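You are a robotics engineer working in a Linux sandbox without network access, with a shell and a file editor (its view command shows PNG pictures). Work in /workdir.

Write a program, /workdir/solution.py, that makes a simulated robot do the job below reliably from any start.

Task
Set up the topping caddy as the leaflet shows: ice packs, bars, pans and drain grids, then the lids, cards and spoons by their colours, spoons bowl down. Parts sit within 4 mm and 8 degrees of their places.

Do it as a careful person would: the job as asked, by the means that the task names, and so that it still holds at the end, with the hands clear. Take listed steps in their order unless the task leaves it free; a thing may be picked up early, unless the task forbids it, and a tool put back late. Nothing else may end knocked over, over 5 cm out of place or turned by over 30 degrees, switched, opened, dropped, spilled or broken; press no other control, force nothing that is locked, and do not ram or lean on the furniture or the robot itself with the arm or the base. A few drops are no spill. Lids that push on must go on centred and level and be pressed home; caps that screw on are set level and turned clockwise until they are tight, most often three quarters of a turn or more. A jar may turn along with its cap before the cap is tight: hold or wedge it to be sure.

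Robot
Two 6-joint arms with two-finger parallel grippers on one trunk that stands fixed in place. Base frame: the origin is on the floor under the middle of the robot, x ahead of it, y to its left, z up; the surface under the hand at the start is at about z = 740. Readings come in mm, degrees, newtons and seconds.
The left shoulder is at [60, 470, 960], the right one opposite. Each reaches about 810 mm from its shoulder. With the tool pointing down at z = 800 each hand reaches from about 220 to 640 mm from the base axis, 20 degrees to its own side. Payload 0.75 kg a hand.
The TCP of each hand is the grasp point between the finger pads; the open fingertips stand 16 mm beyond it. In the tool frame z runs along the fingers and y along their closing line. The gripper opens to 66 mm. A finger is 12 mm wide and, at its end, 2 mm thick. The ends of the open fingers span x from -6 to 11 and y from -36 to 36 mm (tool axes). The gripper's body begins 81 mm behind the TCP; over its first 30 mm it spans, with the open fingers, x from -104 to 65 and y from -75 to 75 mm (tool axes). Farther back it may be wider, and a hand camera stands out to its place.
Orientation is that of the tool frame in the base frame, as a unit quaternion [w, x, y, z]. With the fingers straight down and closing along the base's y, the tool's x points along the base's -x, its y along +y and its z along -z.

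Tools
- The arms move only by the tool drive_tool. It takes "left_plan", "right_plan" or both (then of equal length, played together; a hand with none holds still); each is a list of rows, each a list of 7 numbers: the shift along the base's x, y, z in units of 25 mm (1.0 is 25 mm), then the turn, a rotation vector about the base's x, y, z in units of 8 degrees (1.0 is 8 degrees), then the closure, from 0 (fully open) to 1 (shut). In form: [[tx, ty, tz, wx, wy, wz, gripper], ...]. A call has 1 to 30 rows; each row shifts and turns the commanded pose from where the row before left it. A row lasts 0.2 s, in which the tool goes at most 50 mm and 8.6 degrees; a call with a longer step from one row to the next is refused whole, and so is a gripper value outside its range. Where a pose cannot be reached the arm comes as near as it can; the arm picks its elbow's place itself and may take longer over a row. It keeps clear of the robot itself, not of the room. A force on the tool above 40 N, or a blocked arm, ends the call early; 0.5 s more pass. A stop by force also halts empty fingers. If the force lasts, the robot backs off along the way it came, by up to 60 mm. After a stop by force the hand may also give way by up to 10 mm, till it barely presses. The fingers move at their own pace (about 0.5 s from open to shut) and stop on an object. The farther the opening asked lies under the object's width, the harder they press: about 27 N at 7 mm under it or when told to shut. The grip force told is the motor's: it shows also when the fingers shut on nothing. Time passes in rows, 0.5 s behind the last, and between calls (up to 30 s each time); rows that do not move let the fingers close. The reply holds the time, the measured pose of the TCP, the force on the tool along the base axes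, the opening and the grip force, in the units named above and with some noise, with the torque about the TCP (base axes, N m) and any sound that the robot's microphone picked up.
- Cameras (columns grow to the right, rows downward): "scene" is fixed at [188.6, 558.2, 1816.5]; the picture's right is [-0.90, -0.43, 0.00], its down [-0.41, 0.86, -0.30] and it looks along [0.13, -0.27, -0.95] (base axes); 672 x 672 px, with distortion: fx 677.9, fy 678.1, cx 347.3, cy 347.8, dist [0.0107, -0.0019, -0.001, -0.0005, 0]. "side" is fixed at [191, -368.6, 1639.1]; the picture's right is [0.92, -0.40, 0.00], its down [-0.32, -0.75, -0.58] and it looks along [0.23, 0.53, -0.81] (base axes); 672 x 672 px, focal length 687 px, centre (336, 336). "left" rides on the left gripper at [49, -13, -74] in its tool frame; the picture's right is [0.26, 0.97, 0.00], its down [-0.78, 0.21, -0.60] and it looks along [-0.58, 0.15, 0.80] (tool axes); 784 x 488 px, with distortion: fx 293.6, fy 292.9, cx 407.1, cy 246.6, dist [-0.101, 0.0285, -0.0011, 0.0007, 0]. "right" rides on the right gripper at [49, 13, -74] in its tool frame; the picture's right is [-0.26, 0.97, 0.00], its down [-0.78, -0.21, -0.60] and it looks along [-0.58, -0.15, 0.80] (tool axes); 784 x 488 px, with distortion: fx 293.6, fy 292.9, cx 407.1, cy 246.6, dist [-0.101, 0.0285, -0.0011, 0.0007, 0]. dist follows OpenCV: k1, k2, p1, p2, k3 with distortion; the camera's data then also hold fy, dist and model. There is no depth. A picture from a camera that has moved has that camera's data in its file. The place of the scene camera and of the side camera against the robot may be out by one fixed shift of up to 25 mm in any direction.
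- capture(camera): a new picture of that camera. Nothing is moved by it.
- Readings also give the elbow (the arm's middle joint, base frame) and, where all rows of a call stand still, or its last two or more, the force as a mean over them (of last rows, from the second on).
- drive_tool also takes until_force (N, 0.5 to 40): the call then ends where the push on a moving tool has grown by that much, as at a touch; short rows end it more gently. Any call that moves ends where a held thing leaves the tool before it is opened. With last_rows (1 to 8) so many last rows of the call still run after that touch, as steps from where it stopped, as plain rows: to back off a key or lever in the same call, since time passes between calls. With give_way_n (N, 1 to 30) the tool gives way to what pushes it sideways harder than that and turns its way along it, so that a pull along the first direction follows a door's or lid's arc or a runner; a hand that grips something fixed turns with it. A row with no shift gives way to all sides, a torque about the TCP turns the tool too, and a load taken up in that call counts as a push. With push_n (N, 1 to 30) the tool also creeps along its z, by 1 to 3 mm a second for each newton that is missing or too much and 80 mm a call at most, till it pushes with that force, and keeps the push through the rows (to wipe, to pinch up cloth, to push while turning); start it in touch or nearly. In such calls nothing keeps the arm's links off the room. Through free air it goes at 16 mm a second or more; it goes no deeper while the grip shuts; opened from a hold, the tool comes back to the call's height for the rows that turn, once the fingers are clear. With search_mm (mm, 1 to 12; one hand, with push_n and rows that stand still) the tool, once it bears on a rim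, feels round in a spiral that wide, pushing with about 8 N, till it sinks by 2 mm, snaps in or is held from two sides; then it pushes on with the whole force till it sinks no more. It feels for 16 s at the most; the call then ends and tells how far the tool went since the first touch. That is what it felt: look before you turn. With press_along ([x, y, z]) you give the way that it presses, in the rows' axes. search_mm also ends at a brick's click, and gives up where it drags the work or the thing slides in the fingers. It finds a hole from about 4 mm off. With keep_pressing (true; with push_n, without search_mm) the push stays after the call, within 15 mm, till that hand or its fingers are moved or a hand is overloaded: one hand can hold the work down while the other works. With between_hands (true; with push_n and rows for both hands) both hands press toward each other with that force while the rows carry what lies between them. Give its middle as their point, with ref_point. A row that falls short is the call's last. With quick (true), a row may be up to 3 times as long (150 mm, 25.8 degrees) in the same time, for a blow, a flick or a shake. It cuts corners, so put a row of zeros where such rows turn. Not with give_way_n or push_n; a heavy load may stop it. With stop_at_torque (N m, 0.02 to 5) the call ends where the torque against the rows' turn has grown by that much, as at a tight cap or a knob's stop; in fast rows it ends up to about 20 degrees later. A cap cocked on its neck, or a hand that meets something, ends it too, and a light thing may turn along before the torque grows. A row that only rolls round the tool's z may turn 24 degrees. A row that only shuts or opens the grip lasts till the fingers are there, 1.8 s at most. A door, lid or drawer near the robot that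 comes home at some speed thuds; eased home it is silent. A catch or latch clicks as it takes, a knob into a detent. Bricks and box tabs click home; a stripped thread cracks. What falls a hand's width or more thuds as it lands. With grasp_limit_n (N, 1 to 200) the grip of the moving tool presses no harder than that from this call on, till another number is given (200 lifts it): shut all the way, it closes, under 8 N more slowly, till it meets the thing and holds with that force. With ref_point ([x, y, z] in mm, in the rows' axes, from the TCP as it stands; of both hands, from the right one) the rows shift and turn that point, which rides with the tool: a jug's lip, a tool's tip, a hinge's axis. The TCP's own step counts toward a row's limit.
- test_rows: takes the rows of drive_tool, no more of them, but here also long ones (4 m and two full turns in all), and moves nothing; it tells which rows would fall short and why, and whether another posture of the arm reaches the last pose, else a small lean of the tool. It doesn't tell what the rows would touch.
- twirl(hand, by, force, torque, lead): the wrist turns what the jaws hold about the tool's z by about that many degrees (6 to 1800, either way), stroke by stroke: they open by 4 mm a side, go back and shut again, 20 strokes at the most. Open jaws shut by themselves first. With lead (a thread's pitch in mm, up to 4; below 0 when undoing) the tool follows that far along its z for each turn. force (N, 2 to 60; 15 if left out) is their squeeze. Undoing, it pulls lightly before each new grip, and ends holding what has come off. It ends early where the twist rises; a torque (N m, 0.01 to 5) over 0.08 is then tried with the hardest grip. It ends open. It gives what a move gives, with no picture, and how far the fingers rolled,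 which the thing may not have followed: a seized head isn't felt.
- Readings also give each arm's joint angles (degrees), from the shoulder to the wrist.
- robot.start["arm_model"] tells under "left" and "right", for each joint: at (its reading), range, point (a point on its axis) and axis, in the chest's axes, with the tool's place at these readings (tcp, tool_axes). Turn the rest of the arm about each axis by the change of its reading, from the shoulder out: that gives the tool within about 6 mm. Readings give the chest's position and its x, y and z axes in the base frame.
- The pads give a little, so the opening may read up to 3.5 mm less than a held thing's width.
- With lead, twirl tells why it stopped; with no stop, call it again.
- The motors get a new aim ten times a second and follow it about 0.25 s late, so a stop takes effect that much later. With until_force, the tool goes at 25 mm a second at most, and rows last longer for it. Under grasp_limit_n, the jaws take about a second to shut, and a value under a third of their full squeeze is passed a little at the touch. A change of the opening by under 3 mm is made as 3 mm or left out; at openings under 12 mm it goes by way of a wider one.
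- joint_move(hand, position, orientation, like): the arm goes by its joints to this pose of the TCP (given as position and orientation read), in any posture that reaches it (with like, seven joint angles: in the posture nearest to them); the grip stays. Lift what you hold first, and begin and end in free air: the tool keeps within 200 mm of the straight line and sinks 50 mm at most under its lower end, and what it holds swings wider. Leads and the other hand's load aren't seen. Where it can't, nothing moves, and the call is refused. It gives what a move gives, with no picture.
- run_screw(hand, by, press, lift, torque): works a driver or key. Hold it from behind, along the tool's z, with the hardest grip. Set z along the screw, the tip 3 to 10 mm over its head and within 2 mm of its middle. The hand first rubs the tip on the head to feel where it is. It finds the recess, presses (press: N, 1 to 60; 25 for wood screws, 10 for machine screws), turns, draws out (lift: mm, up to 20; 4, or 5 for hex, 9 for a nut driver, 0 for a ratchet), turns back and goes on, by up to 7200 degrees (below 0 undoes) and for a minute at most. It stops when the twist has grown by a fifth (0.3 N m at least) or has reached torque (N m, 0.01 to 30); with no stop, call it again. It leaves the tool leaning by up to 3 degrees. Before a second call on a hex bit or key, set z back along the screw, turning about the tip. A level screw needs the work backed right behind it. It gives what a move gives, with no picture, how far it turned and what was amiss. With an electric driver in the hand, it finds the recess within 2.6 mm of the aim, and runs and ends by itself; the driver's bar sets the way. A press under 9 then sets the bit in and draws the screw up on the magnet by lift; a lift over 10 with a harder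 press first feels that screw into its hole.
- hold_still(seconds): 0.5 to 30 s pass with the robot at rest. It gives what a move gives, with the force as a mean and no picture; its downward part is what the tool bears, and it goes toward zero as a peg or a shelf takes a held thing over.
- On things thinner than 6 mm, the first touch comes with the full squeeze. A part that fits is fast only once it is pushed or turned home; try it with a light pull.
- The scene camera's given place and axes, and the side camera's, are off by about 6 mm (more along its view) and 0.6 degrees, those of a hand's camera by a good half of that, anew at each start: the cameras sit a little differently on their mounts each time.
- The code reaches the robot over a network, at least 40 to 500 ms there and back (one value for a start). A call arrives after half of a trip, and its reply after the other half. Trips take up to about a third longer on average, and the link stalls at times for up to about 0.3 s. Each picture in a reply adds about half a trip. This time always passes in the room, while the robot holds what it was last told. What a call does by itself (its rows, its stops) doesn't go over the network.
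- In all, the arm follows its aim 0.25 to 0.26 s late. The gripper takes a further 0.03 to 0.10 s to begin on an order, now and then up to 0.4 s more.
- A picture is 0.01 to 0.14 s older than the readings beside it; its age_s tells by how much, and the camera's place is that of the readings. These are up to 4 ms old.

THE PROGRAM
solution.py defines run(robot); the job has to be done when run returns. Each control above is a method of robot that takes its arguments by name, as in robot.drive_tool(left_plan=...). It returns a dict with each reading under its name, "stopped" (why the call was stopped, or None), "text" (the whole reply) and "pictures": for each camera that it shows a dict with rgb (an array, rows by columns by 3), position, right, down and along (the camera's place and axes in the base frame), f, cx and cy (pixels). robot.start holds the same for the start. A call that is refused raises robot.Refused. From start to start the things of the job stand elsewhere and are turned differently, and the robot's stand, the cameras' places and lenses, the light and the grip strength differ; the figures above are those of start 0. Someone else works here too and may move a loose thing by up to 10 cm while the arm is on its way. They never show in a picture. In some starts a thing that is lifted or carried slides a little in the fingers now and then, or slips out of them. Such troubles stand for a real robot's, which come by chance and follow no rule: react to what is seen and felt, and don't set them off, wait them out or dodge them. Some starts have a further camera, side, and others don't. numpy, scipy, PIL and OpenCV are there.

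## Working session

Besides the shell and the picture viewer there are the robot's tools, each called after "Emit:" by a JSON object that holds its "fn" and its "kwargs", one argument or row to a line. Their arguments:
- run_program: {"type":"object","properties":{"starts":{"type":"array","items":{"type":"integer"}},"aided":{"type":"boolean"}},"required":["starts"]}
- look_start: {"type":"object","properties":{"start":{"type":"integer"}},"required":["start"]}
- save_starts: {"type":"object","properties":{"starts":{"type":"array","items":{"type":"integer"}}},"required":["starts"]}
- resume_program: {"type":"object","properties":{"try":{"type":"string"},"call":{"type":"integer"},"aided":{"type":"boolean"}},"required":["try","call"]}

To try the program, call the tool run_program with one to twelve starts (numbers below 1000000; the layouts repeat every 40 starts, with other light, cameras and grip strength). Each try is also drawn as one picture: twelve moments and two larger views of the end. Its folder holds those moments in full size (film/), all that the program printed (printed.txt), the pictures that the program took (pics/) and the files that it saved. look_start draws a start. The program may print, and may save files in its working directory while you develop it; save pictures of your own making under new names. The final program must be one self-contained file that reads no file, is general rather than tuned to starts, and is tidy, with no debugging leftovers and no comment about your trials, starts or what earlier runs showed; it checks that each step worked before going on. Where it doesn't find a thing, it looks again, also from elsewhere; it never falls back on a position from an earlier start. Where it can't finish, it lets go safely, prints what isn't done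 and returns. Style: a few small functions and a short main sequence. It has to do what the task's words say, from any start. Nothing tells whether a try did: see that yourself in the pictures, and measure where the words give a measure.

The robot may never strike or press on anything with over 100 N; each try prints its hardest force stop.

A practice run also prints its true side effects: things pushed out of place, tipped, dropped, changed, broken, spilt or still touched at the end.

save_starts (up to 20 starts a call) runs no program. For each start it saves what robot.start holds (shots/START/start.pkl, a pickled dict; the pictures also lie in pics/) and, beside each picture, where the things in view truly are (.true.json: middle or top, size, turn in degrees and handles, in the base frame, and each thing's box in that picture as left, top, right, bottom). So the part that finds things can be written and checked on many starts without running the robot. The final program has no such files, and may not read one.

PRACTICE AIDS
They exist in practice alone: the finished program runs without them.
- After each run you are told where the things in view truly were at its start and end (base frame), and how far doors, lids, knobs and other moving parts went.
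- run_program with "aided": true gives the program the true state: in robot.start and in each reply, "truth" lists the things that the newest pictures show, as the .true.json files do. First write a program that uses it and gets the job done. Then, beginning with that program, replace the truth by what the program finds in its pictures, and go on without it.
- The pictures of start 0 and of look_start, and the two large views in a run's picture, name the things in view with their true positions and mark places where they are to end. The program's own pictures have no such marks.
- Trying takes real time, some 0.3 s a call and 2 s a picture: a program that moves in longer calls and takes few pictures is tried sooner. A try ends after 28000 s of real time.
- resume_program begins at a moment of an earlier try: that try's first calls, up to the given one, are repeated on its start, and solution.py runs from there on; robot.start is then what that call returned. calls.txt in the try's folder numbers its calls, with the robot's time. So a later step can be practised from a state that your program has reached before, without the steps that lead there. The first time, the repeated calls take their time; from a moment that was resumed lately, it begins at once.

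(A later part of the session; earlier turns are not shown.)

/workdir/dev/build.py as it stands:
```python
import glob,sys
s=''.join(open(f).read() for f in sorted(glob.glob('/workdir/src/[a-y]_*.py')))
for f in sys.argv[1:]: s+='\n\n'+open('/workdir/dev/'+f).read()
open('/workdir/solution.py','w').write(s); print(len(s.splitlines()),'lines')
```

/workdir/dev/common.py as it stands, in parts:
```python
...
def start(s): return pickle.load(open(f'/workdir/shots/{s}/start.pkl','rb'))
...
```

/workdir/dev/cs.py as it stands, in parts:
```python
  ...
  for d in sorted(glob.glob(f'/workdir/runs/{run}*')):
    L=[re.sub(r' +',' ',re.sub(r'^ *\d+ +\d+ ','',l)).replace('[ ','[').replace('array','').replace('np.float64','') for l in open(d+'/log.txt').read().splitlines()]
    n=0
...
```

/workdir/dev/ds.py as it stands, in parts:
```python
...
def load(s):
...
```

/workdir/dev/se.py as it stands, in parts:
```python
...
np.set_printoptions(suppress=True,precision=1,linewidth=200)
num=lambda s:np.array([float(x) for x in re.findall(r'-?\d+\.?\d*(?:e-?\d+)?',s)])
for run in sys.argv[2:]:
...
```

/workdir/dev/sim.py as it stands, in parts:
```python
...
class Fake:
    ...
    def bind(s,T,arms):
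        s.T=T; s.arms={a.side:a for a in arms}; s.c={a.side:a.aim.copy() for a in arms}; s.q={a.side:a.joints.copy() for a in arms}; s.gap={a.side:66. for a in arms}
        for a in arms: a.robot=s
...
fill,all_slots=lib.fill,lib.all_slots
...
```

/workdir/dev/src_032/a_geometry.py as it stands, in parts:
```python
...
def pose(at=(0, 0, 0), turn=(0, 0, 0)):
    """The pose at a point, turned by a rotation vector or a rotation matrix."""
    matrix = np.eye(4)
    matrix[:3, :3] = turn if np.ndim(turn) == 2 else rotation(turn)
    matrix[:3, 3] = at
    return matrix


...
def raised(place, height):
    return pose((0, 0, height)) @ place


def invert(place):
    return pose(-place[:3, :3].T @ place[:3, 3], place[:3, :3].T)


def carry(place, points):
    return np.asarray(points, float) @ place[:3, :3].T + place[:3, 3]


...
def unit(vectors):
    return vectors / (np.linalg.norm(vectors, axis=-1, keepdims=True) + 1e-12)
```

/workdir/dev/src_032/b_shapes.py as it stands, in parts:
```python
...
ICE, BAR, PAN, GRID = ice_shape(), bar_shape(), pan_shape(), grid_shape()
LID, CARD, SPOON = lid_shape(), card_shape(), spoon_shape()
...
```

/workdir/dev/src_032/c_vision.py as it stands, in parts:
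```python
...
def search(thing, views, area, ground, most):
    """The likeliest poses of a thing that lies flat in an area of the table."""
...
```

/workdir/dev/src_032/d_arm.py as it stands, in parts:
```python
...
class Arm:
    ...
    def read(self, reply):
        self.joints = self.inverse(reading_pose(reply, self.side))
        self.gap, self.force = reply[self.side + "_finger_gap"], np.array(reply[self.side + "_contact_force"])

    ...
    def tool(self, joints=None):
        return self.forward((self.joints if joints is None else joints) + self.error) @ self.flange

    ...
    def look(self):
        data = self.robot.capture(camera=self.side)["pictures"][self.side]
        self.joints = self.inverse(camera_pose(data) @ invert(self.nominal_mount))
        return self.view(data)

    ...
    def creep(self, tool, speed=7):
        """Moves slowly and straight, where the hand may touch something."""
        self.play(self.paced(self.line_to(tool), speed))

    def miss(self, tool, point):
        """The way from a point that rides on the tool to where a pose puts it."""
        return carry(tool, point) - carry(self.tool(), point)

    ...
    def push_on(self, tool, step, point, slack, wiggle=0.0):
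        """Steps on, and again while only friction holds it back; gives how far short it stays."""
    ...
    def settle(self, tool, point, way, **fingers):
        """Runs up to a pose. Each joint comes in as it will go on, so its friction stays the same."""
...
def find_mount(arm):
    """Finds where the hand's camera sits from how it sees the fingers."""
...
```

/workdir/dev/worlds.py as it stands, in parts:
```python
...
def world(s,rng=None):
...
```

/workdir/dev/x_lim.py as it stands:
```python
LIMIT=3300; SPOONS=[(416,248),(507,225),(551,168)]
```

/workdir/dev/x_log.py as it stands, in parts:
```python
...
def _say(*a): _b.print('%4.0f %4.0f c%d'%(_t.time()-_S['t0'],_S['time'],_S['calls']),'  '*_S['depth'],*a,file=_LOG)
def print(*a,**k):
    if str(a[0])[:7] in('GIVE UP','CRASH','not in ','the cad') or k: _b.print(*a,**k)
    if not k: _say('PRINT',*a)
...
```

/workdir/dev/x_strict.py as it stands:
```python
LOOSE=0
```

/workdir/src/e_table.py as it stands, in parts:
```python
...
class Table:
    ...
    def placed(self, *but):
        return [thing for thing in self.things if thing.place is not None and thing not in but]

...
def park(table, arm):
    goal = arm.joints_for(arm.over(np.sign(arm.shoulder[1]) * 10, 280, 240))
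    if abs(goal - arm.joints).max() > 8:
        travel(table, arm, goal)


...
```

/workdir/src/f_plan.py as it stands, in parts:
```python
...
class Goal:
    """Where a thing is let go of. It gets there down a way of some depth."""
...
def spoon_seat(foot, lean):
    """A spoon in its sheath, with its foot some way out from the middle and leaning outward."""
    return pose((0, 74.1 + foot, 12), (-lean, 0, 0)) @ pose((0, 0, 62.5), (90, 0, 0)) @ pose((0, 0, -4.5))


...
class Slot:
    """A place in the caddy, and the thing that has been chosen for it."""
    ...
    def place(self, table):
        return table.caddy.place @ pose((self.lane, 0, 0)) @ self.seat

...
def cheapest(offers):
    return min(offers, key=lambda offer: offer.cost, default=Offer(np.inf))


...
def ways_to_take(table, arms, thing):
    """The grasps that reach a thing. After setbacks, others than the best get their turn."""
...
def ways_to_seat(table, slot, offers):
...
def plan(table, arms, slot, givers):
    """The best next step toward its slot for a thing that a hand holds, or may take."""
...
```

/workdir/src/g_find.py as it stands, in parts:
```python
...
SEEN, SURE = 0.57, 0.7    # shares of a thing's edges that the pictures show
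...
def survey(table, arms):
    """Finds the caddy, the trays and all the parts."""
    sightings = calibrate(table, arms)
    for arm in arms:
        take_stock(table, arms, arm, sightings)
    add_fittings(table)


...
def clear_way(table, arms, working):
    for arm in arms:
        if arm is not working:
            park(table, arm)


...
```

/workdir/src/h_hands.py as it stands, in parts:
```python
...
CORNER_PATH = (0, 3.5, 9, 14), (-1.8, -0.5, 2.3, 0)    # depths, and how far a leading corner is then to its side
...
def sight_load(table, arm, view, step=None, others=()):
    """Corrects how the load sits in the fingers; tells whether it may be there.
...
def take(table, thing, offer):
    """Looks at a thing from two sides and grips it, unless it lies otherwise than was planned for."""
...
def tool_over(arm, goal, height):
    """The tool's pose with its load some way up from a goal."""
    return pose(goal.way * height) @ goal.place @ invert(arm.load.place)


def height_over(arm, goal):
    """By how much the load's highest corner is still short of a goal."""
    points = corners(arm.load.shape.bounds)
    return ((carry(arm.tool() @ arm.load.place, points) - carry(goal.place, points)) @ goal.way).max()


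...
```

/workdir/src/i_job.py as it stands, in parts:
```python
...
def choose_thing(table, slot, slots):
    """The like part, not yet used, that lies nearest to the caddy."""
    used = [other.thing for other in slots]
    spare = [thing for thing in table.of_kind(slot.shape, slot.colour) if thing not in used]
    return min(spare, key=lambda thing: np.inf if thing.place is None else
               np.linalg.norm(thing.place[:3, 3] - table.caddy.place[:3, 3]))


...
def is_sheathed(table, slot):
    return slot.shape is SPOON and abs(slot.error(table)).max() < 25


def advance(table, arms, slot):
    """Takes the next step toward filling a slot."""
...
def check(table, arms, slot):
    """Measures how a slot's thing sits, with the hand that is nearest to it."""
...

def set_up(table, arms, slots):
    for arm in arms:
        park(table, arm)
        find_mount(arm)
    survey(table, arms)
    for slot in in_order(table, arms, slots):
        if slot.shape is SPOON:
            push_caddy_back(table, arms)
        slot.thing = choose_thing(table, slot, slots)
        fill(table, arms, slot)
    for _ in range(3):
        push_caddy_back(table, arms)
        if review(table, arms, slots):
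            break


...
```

```bash
cd /workdir; cat > dev/end.py <<'E'
"""end.py RUN : last truth seen in aided runs against the seats"""
import sys,glob,pickle,numpy as np
def R(y): y=np.radians(y); return np.array([[np.cos(y),-np.sin(y)],[np.sin(y),np.cos(y)]])
SEATS={'ice':([(-50,0),(50,0)],762),'bar':([(-38,0),(38,0)],804),'topping pan':([(-76,0),(0,0),(76,0)],799),'grid':([(-76,0),(0,0),(76,0)],792),
 'yellow pan lid':([(-76,0)],831.5),'green pan lid':([(0,0)],831.5),'cheese':([(-76,-96.1)],772),'chives':([(0,-96.1)],772),'yellow topping':([(-76,74.1)],814.5),'green topping':([(0,74.1)],814.5)}
def judge(things):
    c=[t for t in things if 'caddy' in t[0]][0]; out=[]
    for n,p,yaw,*rest in things:
        for k,(xy,z) in SEATS.items():
            if k in n:
                l=R(c[2]).T@(np.array(p[:2])-c[1][:2])+(0,-7); d=min(np.linalg.norm(np.r_[l-s,p[2]-z]) for s in xy); a=(yaw-c[2]+90)%180-90
                out.append((d,abs(a),n,rest))
    w=max(out); v=max(out,key=lambda o:o[1])
    return 'n %d  worst %.1f mm (%s)  turn %.0f (%s)'%(len(out),w[0],w[2],v[1],v[2])+'  over3: '+str([(o[2],round(o[0],1),o[3]) for o in out if o[0]>3])
if __name__=='__main__':
  for d in sorted(glob.glob(f'/workdir/runs/{sys.argv[1]}*')):
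    F,TR=pickle.load(open(d+'/fits.pkl','rb')); last={}
    tr=max((TR[k] for k in sorted(TR)[-6:][::-1] if TR[k]),key=len)
    print(d[-9:],judge([(t['name'],t['centre'],t['yaw'],t['tilt']) for t in tr]))
E
python dev/end.py 033 | sed 's/np.float64//g'; for s in 1057 1065; do grep -E "SEEN .*spoon|straighten" runs/033_start$s/log.txt | awk '{$1="";$2=""; print}' | sed 's/array//; s/SEEN//' | cut -c1-130; echo; done
```

```text
start1042 n 15  worst 4.6 mm (yellow topping spoon)  turn 0 (ice pack)  over3: [('ice pack', (3.6), [0]), ('yellow topping spoon', (4.6), [4]), ('green topping spoon', (3.4), [2])]
start1047 n 15  worst 5.0 mm (yellow topping spoon)  turn 1 (ice pack)  over3: [('yellow topping spoon', (5.0), [2])]
start1053 n 15  worst 2.9 mm (green topping spoon)  turn 1 (ice pack)  over3: []
start1054 n 15  worst 4.2 mm (green topping spoon)  turn 1 (drain grid)  over3: [('drain grid', (4.1), [0]), ('yellow pan lid', (3.2), [0]), ('drain grid', (4.2), [0]), ('green pan lid', (3.2), [0]), ('green topping spoon', (4.2), [3])]
start1057 n 15  worst 4.7 mm (yellow topping spoon)  turn 90 (pan bar)  over3: [('ice pack', (3.9), [0]), ('yellow topping spoon', (4.7), [3]), ('drain grid', (3.8), [0]), ('green topping spoon', (3.0), [1])]
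start1058 n 15  worst 3.3 mm (green topping spoon)  turn 0 (ice pack)  over3: [('green topping spoon', (3.3), [2])]
start1065 n 15  worst 3.8 mm (yellow topping spoon)  turn 1 (ice pack)  over3: [('ice pack', (3.3), [0]), ('drain grid', (3.1), [0]), ('yellow topping spoon', (3.8), [4])]
start1068 n 15  worst 2.7 mm (green topping spoon)  turn 2 (drain grid)  over3: []
start1076 n 15  worst 3.4 mm (green topping spoon)  turn 1 (cheese card)  over3: [('green topping spoon', (3.4), [1])]
start1079 n 15  worst 3.9 mm (green topping spoon)  turn 2 (drain grid)  over3: [('green topping spoon', (3.9), [2])]
  c704  red spoon [ 8.1 -1.2 -4.1 -6.5 -1.4 -10.3] true None
  c716 straighten
  c730  red spoon [-8.1 -0.7 -3.4 -5.7 3.3 9.7] true None
  c740 straighten
  c757  red spoon [ 1. 0.4 -0.3 -0.4 2.3 -1. ] true None
  c806  green spoon [ 0.9 -0.3 -0.3 0.4 0. -1. ] true (([ 1.7, 0.6, -0.5]), 'yaw', -1.0, 'tilt', 0)
  c854  yellow spoon [-8.4 -0.4 -1.7 -1. 1.2 10.4] true (([-8.5, 1. , -1.5]), 'yaw', 0.0, 'tilt', 11)
  c863 straighten
  c876  yellow spoon [ 1.4 0.2 -0.8 -1.5 -1.8 -1.5] true (([ 2. , 1.7, -0.5]), 'yaw', 0.0, 'tilt', 2)
  c897  yellow spoon [ 1.5 0.2 -1.3 -1.6 0.3 -1.8] true (([ 2. , 1.7, -0.5]), 'yaw', 0.0, 'tilt', 2)
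  c900  green spoon [ 1.2 0. -0.7 -1.6 7.6 -0.6] true (([ 1.9, 1.6, -0.5]), 'yaw', 0.0, 'tilt', 1)
  c903  red spoon [ 7.8 -1.7 -3.7 -6. 2.1 -10.8] true (([-74.1, 1.6, -0.5]), 'yaw', 0.0, 'tilt', 1)
  c913 straighten
  c927  red spoon [-0.4 0.3 1.6 -0.4 19.6 0.3] true (([-74.1, 1.6, -0.5]), 'yaw', 0.0, 'tilt', 1)
  c948  yellow spoon [ 2.7 -0.2 -3.9 -2. -9.7 -1.7] true (([ 2. , 1.7, -0.5]), 'yaw', 0.0, 'tilt', 2)
  c951  green spoon [ 3.6 0.4 -0.3 -0.1 -3.1 -2.4] true (([ 1.9, 1.6, -0.5]), 'yaw', 0.0, 'tilt', 1)
  c961 straighten
  c974  green spoon [ 1.5 0.6 -0. 0. -1.4 -1. ] true (([ 2.6, 0.4, -0.5]), 'yaw', 0.0, 'tilt', 1)
  c977  red spoon [-2.1 0.3 0.3 -1. 27.9 1.4] true (([-73.4, 0.4, -0.5]), 'yaw', 0.0, 'tilt', 1)
  c998  yellow spoon [ 2.6 -0. -2.3 -1.7 -10.9 -1.8] true (([ 3.2, 2.5, -0.5]), 'yaw', 0.0, 'tilt', 3)
  c1001  green spoon [ 1.6 0.4 0.6 -0.1 0.9 -1.2] true (([ 2.6, 0.4, -0.5]), 'yaw', 0.0, 'tilt', 1)
  c1004  red spoon [-0.8 0.2 0.3 -0.9 22.7 -0. ] true (([-73.4, 0.4, -0.5]), 'yaw', 0.0, 'tilt', 1)

  c851  red spoon [ 0.9 0.1 -1. -0.5 -2.6 0. ] true None
  c896  green spoon [ 2.5 -0.1 -0.5 -0.2 3.1 -3. ] true (([ 2.6, 1. , -0.5]), 'yaw', 1.0, 'tilt', 2)
  c943  yellow spoon [ 1.1 -0.4 -3.8 -4.8 6.4 -1.2] true (([ 0.8, 3.8, -0.5]), 'yaw', 0.0, 'tilt', 6)
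  c964 straighten
  c977  yellow spoon [ 1. 0.3 -0.7 -0.9 -0.4 -1.4] true (([ 0.8, 0.6, -0.5]), 'yaw', -1.0, 'tilt', 2)
  c1024  yellow spoon [ 1.3 0.2 -1.1 -2. -0.9 -1.9] true (([ 1.1, 1.6, -0.5]), 'yaw', -1.0, 'tilt', 2)
  c1027  green spoon [ 3.6 0.2 -0.6 -1.8 2.1 -4.4] true (([ 2.9, 2. , -0.5]), 'yaw', 1.0, 'tilt', 4)
  c1036 straighten
  c1049  green spoon [ 0.2 0. -0.5 0.5 4.7 -0.3] true (([ 0.4, 0.8, -0.5]), 'yaw', 1.0, 'tilt', 0)
  c1052  red spoon [-0.1 -0.1 -1.7 -2.9 -0.3 0.8] true (([-75.6, 0.8, -0.5]), 'yaw', 1.0, 'tilt', 0)
  c1098  yellow spoon [ 1.4 0.1 -1.4 -2.7 0.8 -1.7] true (([ 1.1, 1.6, -0.5]), 'yaw', -1.0, 'tilt', 3)
  c1101  green spoon [-0.1 0.1 -1. 0.5 6. -0.5] true (([ 0.4, 0.8, -0.5]), 'yaw', 1.0, 'tilt', 1)
  c1104  red spoon [-0.4 -0.3 -2. -3.6 0.3 0.7] true (([-75.6, 0.8, -0.5]), 'yaw', 1.0, 'tilt', 1)
  c1113 straighten
  c1127  red spoon [ 1.7 -0.4 -0.7 -0.8 -2.5 -1.9] true (([-75.6, 0.8, -0.5]), 'yaw', 1.0, 'tilt', 1)
  c1148  yellow spoon [ 1.9 0. -2.3 -3.2 0.7 -2.2] true (([ 1.4, 2.5, -0.5]), 'yaw', 0.0, 'tilt', 4)
  c1151  green spoon [ 0.3 -0.3 -0.5 -0.7 3.4 -0.6] true (([ 0.4, 0.8, -0.5]), 'yaw', 1.0, 'tilt', 1)
  c1154  red spoon [ 1.8 -0.3 -0.2 -1.2 0.3 -2.4] true (([-75.6, 0.8, -0.5]), 'yaw', 1.0, 'tilt', 1)
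```

```bash
cd /workdir; ls start0 start0/pics shots | head -40; f=$(ls shots/0/*.true.json shots/0/pics/*.true.json start0/pics/*.true.json 2>/dev/null | head -1); echo $f; python - <<E
import json
d=json.load(open("$f")); 
print(type(d), d.keys() if isinstance(d,dict) else len(d))
L=d if isinstance(d,list) else [v for v in d.values() if isinstance(v,list)][0]
for t in L:
    if 'spoon' in t['name'] or 'caddy' in t['name']: print(t)
E
```

```text
shots:
0
1
10
11
12
13
14
15
16
17
18
19
2
20
21
22
23
24
25
26
27
28
29
3
30
31
32
33
34
35
36
37
38
39
4
5
6
7
8
shots/0/pics/000_left.true.json
<class 'dict'> dict_keys(['time_s', 'things'])
{'name': 'topping caddy', 'centre': [416.0, 248.0, 775.0], 'size': [244.0, 202.0, 70.0], 'yaw': -22.0, 'tilt': 0, 'foot_top_z': [740.0, 810.0], 'box': [201, -13, 413, 183]}
{'name': 'yellow topping spoon', 'centre': [530.0, -134.0, 753.0], 'size': [24.0, 9.0, 125.0], 'yaw': 90.0, 'tilt': 90, 'foot_top_z': [749.0, 758.0], 'box': [17, 45, 78, 142]}
{'name': 'green topping spoon', 'centre': [530.0, -172.0, 753.0], 'size': [24.0, 9.0, 125.0], 'yaw': 90.0, 'tilt': 90, 'foot_top_z': [749.0, 758.0], 'box': [-15, 34, 54, 136]}
```

View /workdir/runs/033_start1047/film.png

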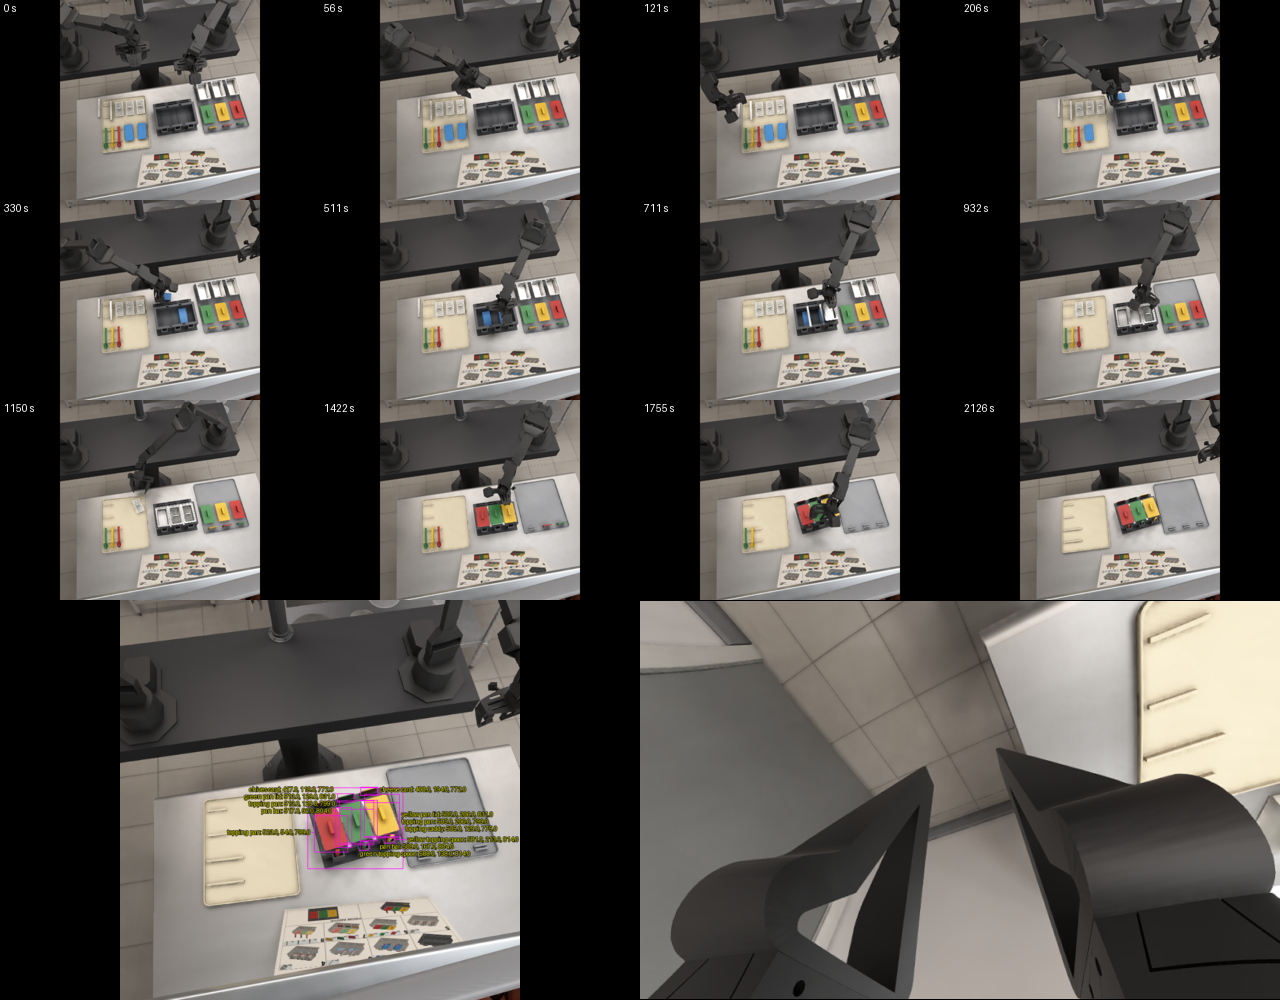

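```bash
cd /workdir; cat > dev/sd.py <<'E'
"""sd.py RUN..: spoon truth over time"""
import sys,glob,pickle,re,numpy as np
def R(y): y=np.radians(y); return np.array([[np.cos(y),-np.sin(y)],[np.sin(y),np.cos(y)]])
for run in sys.argv[1:]:
  for d in sorted(glob.glob(f'/workdir/runs/{run}*')):
    F,TR=pickle.load(open(d+'/fits.pkl','rb')); L=open(d+'/log.txt').read().splitlines()
    tm={}; ev=[]
    for l in L:
        m=re.match(r' *\d+ +(\d+) c(\d+) +(.*)',l)
        if m:
            tm[int(m[2])]=int(m[1])
            if m[3].startswith('let_go'): ev.append(int(m[2]))
    for col,lane in(('yellow',-76),('green',0)):
        out=[]; last=None; c=None
        for k in sorted(TR):
            tr=TR[k] or []; c=next((t for t in tr if 'caddy' in t['name']),c); s=next((t for t in tr if col+' topping' in t['name']),None)
            if not(c and s) or abs(s['centre'][2]-814)>2: continue
            l=R(c['yaw']).T@(np.array(s['centre'][:2])-c['centre'][:2])+(0,-7)-(lane,74.1); t=tm.get(k) or tm.get(k-1) or tm.get(k-2) or 0
            key=(s['tilt'],*s['centre'][:2])
            if key!=last: out.append('%d:(%.1f,%.1f)t%d'%(t,*l,s['tilt'])); last=key
        print(d[-4:],col[0],' '.join(out[-9:]),'| end',max(tm.values()))
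    print('     let_go at',[tm[k] for k in ev if tm[k]>max(tm.values())-900][-7:])
E
python dev/sd.py 033
```

```text
1042 y 1440:(0.3,3.4)t3 1555:(0.5,4.3)t4 1660:(-0.4,4.6)t4 | end 1732
1042 g 1555:(-1.3,3.1)t1 1660:(-1.3,3.1)t2 | end 1732
     let_go at [1120, 1181, 1245, 1306, 1440, 1555, 1660]
1047 y 2046:(2.8,3.5)t2 2054:(1.9,4.6)t2 | end 2126
1047 g 1856:(1.2,2.4)t1 1864:(8.3,2.5)t8 1919:(8.3,2.5)t9 1930:(2.2,2.3)t1 2054:(1.2,2.4)t1 | end 2126
     let_go at [1439, 1528, 1592, 1740, 1856, 1930, 2046]
1053 y 1779:(1.3,0.2)t1 | end 1842
1053 g 1679:(1.2,1.5)t1 1686:(1.2,1.5)t0 1786:(1.4,2.4)t0 | end 1842
     let_go at [1302, 1360, 1416, 1540, 1577, 1679, 1779]
1054 y 1923:(0.4,-0.8)t3 1930:(7.4,2.1)t9 1974:(-0.6,2.2)t3 1981:(-0.5,4.2)t6 2019:(-0.5,5.2)t6 2028:(1.4,2.2)t1 | end 2090
1054 g 1821:(1.4,-0.1)t2 1828:(1.5,2.9)t2 1974:(1.5,3.9)t2 2028:(1.5,3.9)t3 | end 2090
     let_go at [1529, 1587, 1719, 1821, 1923, 1974, 2028]
1057 y 2021:(0.3,0.0)t1 2028:(-8.5,2.0)t11 2054:(-7.5,1.8)t11 2072:(2.0,2.7)t2 2258:(2.0,2.7)t3 2268:(2.9,2.5)t3 2276:(3.2,3.5)t3 | end 2350
1057 g 1912:(1.7,1.6)t0 2021:(1.7,1.6)t1 2064:(1.9,2.6)t1 2258:(2.9,2.4)t1 2268:(1.7,1.6)t1 2276:(2.6,1.4)t1 | end 2350
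     let_go at [1728, 1791, 1912, 2021, 2064, 2168, 2268]
1058 y 1900:(1.2,0.9)t1 | end 1976
1058 g 1786:(1.4,2.9)t1 1794:(1.4,2.9)t2 | end 1976
     let_go at [1324, 1391, 1459, 1525, 1673, 1786, 1900]
1065 y 2098:(1.1,2.6)t3 2105:(0.8,4.8)t6 2166:(0.8,1.6)t1 2172:(0.8,1.6)t2 2208:(1.1,2.6)t2 2350:(1.1,2.6)t3 2436:(1.4,3.5)t4 | end 2496
1065 g 2000:(2.6,2.0)t2 2098:(2.6,2.0)t3 2208:(2.9,3.0)t3 2224:(2.9,3.0)t4 2289:(2.9,3.0)t5 2298:(0.4,1.8)t0 2367:(0.4,1.8)t1 | end 2496
     let_go at [2000, 2098, 2166, 2224, 2298, 2367, 2436]
1068 y 2020:(2.5,0.2)t2 2027:(2.5,0.2)t1 | end 2089
1068 g 1912:(1.8,2.0)t0 | end 2089
     let_go at [1526, 1584, 1642, 1702, 1804, 1912, 2020]
1076 y 1947:(0.5,1.6)t0 | end 2042
1076 g 1839:(1.5,2.9)t1 | end 2042
     let_go at [1437, 1494, 1560, 1620, 1730, 1839, 1947]
1079 y 1860:(2.0,2.7)t1 1867:(1.3,5.7)t7 1897:(1.0,2.8)t1 | end 1970
1079 g 1714:(2.3,2.0)t1 1721:(2.6,6.0)t7 1752:(3.5,4.9)t7 1760:(2.3,2.0)t1 1889:(2.3,2.0)t2 1897:(2.3,3.0)t2 | end 1970
     let_go at [1455, 1514, 1615, 1714, 1760, 1860, 1897]
```

```bash
cd /workdir; cat > dev/sl.py <<'E'
"""sl.py RUN..: the end of each spoon's lowering"""
import sys,glob,re,numpy as np
def R(y): y=np.radians(y); return np.array([[np.cos(y),-np.sin(y)],[np.sin(y),np.cos(y)]])
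def nums(s): return [float(x) for x in re.findall(r'-?\d+\.?\d*',s)]
for run in sys.argv[1:]:
  for d in sorted(glob.glob(f'/workdir/runs/{run}*')):
    L=open(d+'/log.txt').read().splitlines(); yaw=None; go=[]; pend=None
    for l in L:
        if re.match(r' +caddy \[',l): yaw=nums(l)[5]
        if ' go_on ' in l: go.append(l)
        if ' fit#' in l and 'spoon' in l: f=l
        if "'PLAN'" in l: plan=l
        if ' straighten' in l or re.search(r' seat $',l): how=l.split()[3][:3]
        if "'LOWER'" in l and 'spoon' in l:
            g=go[-1]; m=nums(g.split('miss')[1].split(']')[0]); F=nums(g.split('F [')[1]); rot=nums(g.split(']')[1]); t=l.split("'true'")[1].replace('np.float64','')
            hold=nums(plan.split("'hold'")[1])
            pend='%s %s %s %s %s miss(%.1f,%.1f,%.1f) F(%.0f,%.0f,%.0f) held %s'%(d[-4:],l.split("'")[3][0],how,g.split()[3],'face' if abs(abs(hold[2])-5)<1.5 and abs(hold[0])>.9 else 'edge',*(R(yaw).T@m[:2]),m[2],*(R(yaw).T@F[:2]),F[2],'' if 'red' in l else nums(t)[:2]+nums(t)[4:])
        if pend and ' SEEN ' in l:
            e=nums(l.split('[')[1].split(']')[0]); t=nums(l.split('true')[1]); print(pend,'-> seen x%.1f y%.1f th%.1f'%(e[0],1-e[2],-e[3]),'' if 'red' in l else t[:2]+t[4:]); pend=None
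E
python dev/sl.py 033 | cut -c1-150
```

```text
1042 y sea L edge miss(-1.1,1.5,5.0) F(0,-3,8) held [0.3, 2.4, 3.0] -> seen x0.1 y2.9 th2.9 [0.3, 2.4, 3.0]
1042 g sea L edge miss(-1.3,-0.2,4.3) F(-0,-1,6) held [-1.3, 2.1, 1.0] -> seen x-1.2 y2.5 th1.4 [-1.3, 2.1, 1.0]
1042 r sea L edge miss(-1.1,0.8,4.0) F(0,0,7) held  -> seen x-1.1 y2.1 th1.4 
1047 r sea L face miss(0.5,0.3,4.4) F(-2,-3,7) held  -> seen x1.6 y0.8 th-0.1 
1047 g sea L edge miss(0.7,0.7,3.6) F(0,-2,8) held [1.2, 1.4, 1.0] -> seen x7.4 y1.2 th2.0 [8.3, 1.5, 8.0]
1047 g str L edge miss(1.5,0.7,4.6) F(1,0,5) held [2.2, 1.3, 1.0] -> seen x0.9 y1.2 th1.1 [2.2, 1.3, 1.0]
1047 y sea L edge miss(1.6,3.7,6.1) F(2,4,12) held [2.8, 2.5, 2.0] -> seen x1.2 y1.8 th1.6 [1.9, 3.6, 2.0]
1053 r sea L edge miss(1.5,1.0,8.2) F(-3,-1,8) held  -> seen x-8.9 y2.7 th0.6 
1053 r str L face miss(1.7,-0.4,4.9) F(-4,-5,6) held  -> seen x1.5 y1.5 th-0.2 
1053 g sea L edge miss(1.6,0.1,3.6) F(1,-1,6) held [1.2, 0.5, 1.0] -> seen x0.9 y0.4 th-0.0 [1.2, 0.5, 0.0]
1053 y sea L edge miss(1.3,-0.9,1.9) F(1,-0,7) held [1.3, -0.8, 1.0] -> seen x0.3 y-0.1 th-1.4 [1.3, -0.8, 1.0]
1054 r sea L face miss(1.7,0.1,4.4) F(-5,-9,8) held  -> seen x1.2 y0.9 th1.3 
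1054 g sea L edge miss(1.2,0.0,1.7) F(1,-2,4) held [1.4, -1.1, 2.0] -> seen x0.8 y2.3 th0.6 [1.5, 1.9, 2.0]
1054 y sea L edge miss(-0.1,-0.9,0.3) F(1,0,3) held [0.4, -1.8, 3.0] -> seen x7.3 y1.5 th-0.1 [7.4, 1.1, 9.0]
1054 y str L edge miss(-0.6,0.7,2.9) F(-1,-2,5) held [-0.6, 1.2, 3.0] -> seen x-0.4 y5.2 th5.2 [-0.5, 3.2, 6.0]
1054 y str L edge miss(1.5,2.0,4.2) F(0,0,6) held [1.4, 1.2, 1.0] -> seen x1.0 y1.9 th0.9 [1.4, 1.2, 1.0]
1057 r sea L face miss(2.0,-1.7,4.8) F(-0,-2,5) held  -> seen x8.1 y5.1 th6.5 
1057 r str R edge miss(-1.1,-0.2,5.3) F(3,-6,5) held  -> seen x-8.1 y4.4 th5.7 
1057 r str L face miss(2.4,-1.0,5.2) F(2,1,2) held  -> seen x1.0 y1.3 th0.4 
1057 g sea L face miss(1.9,-0.0,3.3) F(1,2,7) held [1.7, 0.6, 0.0] -> seen x0.9 y1.3 th-0.4 [1.7, 0.6, 0.0]
1057 y sea L edge miss(1.1,-0.8,2.9) F(1,-0,7) held [0.3, -1.0, 1.0] -> seen x-8.4 y2.7 th1.0 [-8.5, 1.0, 11.0]
1057 y str L edge miss(2.0,1.1,7.6) F(3,3,0) held [1.7, 0.7, 1.0] -> seen x1.4 y1.8 th1.5 [2.0, 1.7, 2.0]
1057 r str R edge miss(-0.8,-0.2,5.1) F(6,-7,6) held  -> seen x-0.4 y-0.6 th0.4 
1057 g str L face miss(2.5,0.3,4.9) F(2,4,11) held [1.7, 0.6, 1.0] -> seen x1.5 y1.0 th-0.0 [2.6, 0.4, 1.0]
1058 r sea L edge miss(1.4,-1.7,2.1) F(1,-2,5) held  -> seen x1.2 y-0.3 th-1.3 
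1058 g sea L edge miss(1.9,2.1,8.0) F(0,0,11) held [1.4, 1.9, 1.0] -> seen x1.0 y2.4 th1.3 [1.4, 1.9, 2.0]
1058 y sea L edge miss(1.1,-0.3,1.9) F(-0,-1,7) held [1.2, -0.1, 1.0] -> seen x0.3 y0.1 th-0.3 [1.2, -0.1, 1.0]
1065 r sea L face miss(0.1,0.5,3.9) F(-1,-2,6) held  -> seen x0.9 y2.0 th0.5 
1065 g sea L edge miss(-0.1,-1.2,6.6) F(-6,-7,8) held [2.6, 1.0, 2.0] -> seen x2.5 y1.5 th0.2 [2.6, 1.0, 2.0]
1065 y sea L edge miss(1.7,3.2,6.1) F(2,4,12) held [1.1, 1.6, 3.0] -> seen x1.1 y4.8 th4.8 [0.8, 3.8, 6.0]
1065 y str L edge miss(2.0,1.8,4.7) F(0,0,8) held [0.8, 0.6, 1.0] -> seen x1.0 y1.7 th0.9 [0.8, 0.6, 2.0]
1065 g str L face miss(1.7,-0.3,3.9) F(-1,-1,8) held [0.4, 0.8, 0.0] -> seen x0.2 y1.5 th-0.5 [0.4, 0.8, 0.0]
1065 r str L face miss(3.9,1.4,3.5) F(0,1,10) held  -> seen x1.7 y1.7 th0.8 
1068 r sea R edge miss(-1.8,0.3,4.5) F(-1,0,5) held  -> seen x-1.1 y2.1 th0.8 
1068 g sea L face miss(0.2,-0.4,3.7) F(-2,-2,4) held [1.8, 1.0, 0.0] -> seen x0.5 y1.0 th-0.5 [1.8, 1.0, 0.0]
1068 y sea L edge miss(1.6,-0.1,1.6) F(1,1,7) held [2.5, -0.8, 2.0] -> seen x1.0 y-0.8 th-1.2 [2.5, -0.8, 1.0]
1076 r sea L edge miss(1.6,-0.2,3.5) F(0,-1,8) held  -> seen x1.6 y0.8 th0.1 
1076 g sea L edge miss(1.6,1.0,3.2) F(0,-2,7) held [1.5, 1.9, 1.0] -> seen x1.2 y1.9 th0.1 [1.5, 1.9, 1.0]
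1076 y sea L edge miss(0.8,1.1,3.6) F(-1,-1,7) held [0.5, 0.6, 0.0] -> seen x0.4 y0.5 th0.7 [0.5, 0.6, 0.0]
1079 r sea L edge miss(2.8,-1.5,3.2) F(-1,-2,6) held  -> seen x1.8 y0.2 th-0.2 
1079 g sea L edge miss(2.9,0.1,4.3) F(-1,-1,8) held [2.3, 1.0, 1.0] -> seen x2.4 y5.0 th5.6 [2.6, 5.0, 7.0]
1079 g str L edge miss(1.4,-0.6,4.2) F(-4,-5,5) held [2.3, 1.0, 1.0] -> seen x1.4 y1.6 th-0.3 [2.3, 1.0, 1.0]
1079 y sea L edge miss(2.1,0.8,4.8) F(-1,-3,8) held [2.0, 1.7, 1.0] -> seen x1.2 y4.9 th6.3 [1.3, 4.7, 7.0]
1079 y str L edge miss(1.7,2.1,4.4) F(2,2,12) held [1.0, 1.8, 1.0] -> seen x0.2 y1.9 th0.6 [1.0, 1.8, 1.0]
```

```bash
cd /workdir; cat > dev/x_sp2.py <<'E'
VARS={'A':(3.6,-1.5,4,0,0),'B':(5.5,-3,4,0,0),'C':(5.5,-2.5,4,0.6,1),'D':(5.5,-2.7,2,0,0)}; _V=['A']
_goals=Slot.goals
def goals(self,table):
    if self.shape is not SPOON: return _goals(self,table)
    foot,lean,press,_,_=VARS[_V[0]]
    way=table.caddy.place[:3,:3]@unit(np.array([0,-foot,self.depth]))
    return [Goal(self.place(table)@invert(self.seat)@spoon_seat(foot,lean),self.depth,way,press=press)]
Slot.goals=goals
def lower(table, arm, goal, wiggle=0.0):
    foot, home = carry(arm.load.place, arm.load.shape.bounds.mean(0)), tool_over(arm, goal, 0)
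    comp,land=VARS[_V[0]][3:] if arm.load.shape is SPOON else (0,0)
    heights = [goal.depth + 2, goal.depth - 3.5, *np.arange(goal.depth - 9, 4, -12), *([0]*land), -goal.press]
    spots = [goal.way * height + goal.lead * np.interp(goal.depth - height, *CORNER_PATH) for height in heights]
    spots[-1] = spots[-1] + comp*goal.press*unit((arm.shoulder-home[:3,3])*(1,1,0))
    arm.settle(pose(spots[0]) @ home, foot, -goal.way)
    for (before, spot), height in zip(itertools.pairwise(spots), heights[1:]):
        slack = 4.5 - min(height, 0)
        short = arm.push_on(pose(before) @ home, spot - before, foot, slack, wiggle * (before is spots[0]))
        if short > slack + (height <= 0) * goal.depth / 8:
            return False
    if arm.load.colour:
        sight_load(table, arm, arm.look(), others=table.placed())
    return height_over(arm, goal) < max(goal.depth / 3, 3.5)
def set_up(table, arms, slots):
    import time
    for arm in arms:
        park(table, arm); find_mount(arm)
    survey(table, arms); t0=time.time()
    sp=[s for s in slots if s.shape is SPOON and s.colour!='red']
    for slot in [s for s in slots if s.shape is ICE]:
        slot.thing = choose_thing(table, slot, slots); fill(table, arms, slot)
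    k=int(table.caddy.place[0,3]*10)%4
    for n in range(NCYC):
        slot=sp[n%2]; _V[0]='ABCD'[(n//2+k+2*(n%2))%4]; _S['slot']=slot
        if slot.thing is None: slot.thing=choose_thing(table, slot, slots)
        _say('VARIANT',_V[0])
        try:
            slot.checked=True
            if slot.thing.place is not None and is_sheathed(table,slot):
                offer = cheapest(ways_to_seat(table, slot, ways_to_take(table, arms, slot.thing)))
                if np.isinf(offer.cost): continue
                clear_way(table, arms, offer.arm); take(table, slot.thing, offer)
                if not offer.arm.load: take(table, slot.thing, offer)
                if not offer.arm.load: continue
                offer.arm.creep(raised(offer.arm.tool(), 75), 14)
            for _ in range(6):
                if not slot.checked: break
                try: advance(table, arms, slot)
                except Trouble as t: print(t)
            if not slot.checked: check(table, arms, slot)
        except Trouble as t: print(t)
        if time.time()-t0>globals().get('SPAN',700): break
NCYC=16
E
sed -e 's/_V\[0\]=.ABCD.\[.*\]; _S/&/' -i dev/x_sp2.py
# log wrappers have to come after the overrides
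python - <<'E'
s=open('/workdir/dev/x_sp2.py').read(); i=s.index('def set_up')
open('/workdir/dev/x_sp2a.py','w').write(s[:i]); open('/workdir/dev/x_sp2b.py','w').write(s[i:])
E
python dev/build.py x_sp2a.py x_log.py x_sp2b.py x_strict.py x_guard.py x_lim.py; cd dev; cat > t6.py <<'E'
import sys; sys.argv=['sim.py','-xx_sp2a.py','-xx_log.py','-xx_sp2b.py']
exec(open('sim.py').read())
T,arms=world(1,np.random.default_rng(1)); F=Fake(start(1)); F.bind(T,arms); F.slot=''; lib._S.update(table=T,arms=arms,cad=dict(centre=[0,0]))
lib.survey=lambda *a:0; lib.find_mount=lambda a:0; lib.NCYC=6
lib.set_up(T,arms,lib.all_slots()); print(F.n)
E
timeout 200 python t6.py; grep -E "VARIANT|PRINT|LOWER" log.txt | cut -c1-100
```

```text
2488 lines
244
   6   16 c21     -> ('LOWER', 'blue ice pack', np.True_, np.float64(-1.3), 'true', None)
   7   38 c48     -> ('LOWER', 'blue ice pack', np.True_, np.float64(-1.2), 'true', None)
  13   57 c74     -> ('LOWER', 'blue ice pack', np.True_, np.float64(-1.4), 'true', None)
  15   79 c101     -> ('LOWER', 'blue ice pack', np.True_, np.float64(-1.0), 'true', None)
  15   83 c107  VARIANT C
  18  115 c147     -> ('LOWER', 'yellow spoon', np.True_, np.float64(-2.0), 'true', None)
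  18  119 c153  VARIANT A
  20  151 c193     -> ('LOWER', 'green spoon', np.True_, np.float64(-3.9), 'true', None)
  21  155 c199  VARIANT D
  21  173 c221     -> ('LOWER', 'yellow spoon', np.True_, np.float64(-1.9), 'true', None)
  22  177 c227  VARIANT B
  23  195 c249     -> ('LOWER', 'green spoon', np.True_, np.float64(-3.9), 'true', None)
  23  199 c255  VARIANT A
  24  217 c277     -> ('LOWER', 'yellow spoon', np.True_, np.float64(-3.8), 'true', None)
  24  221 c283  VARIANT C
  25  240 c306     -> ('LOWER', 'green spoon', np.True_, np.float64(-6.1), 'true', None)
```

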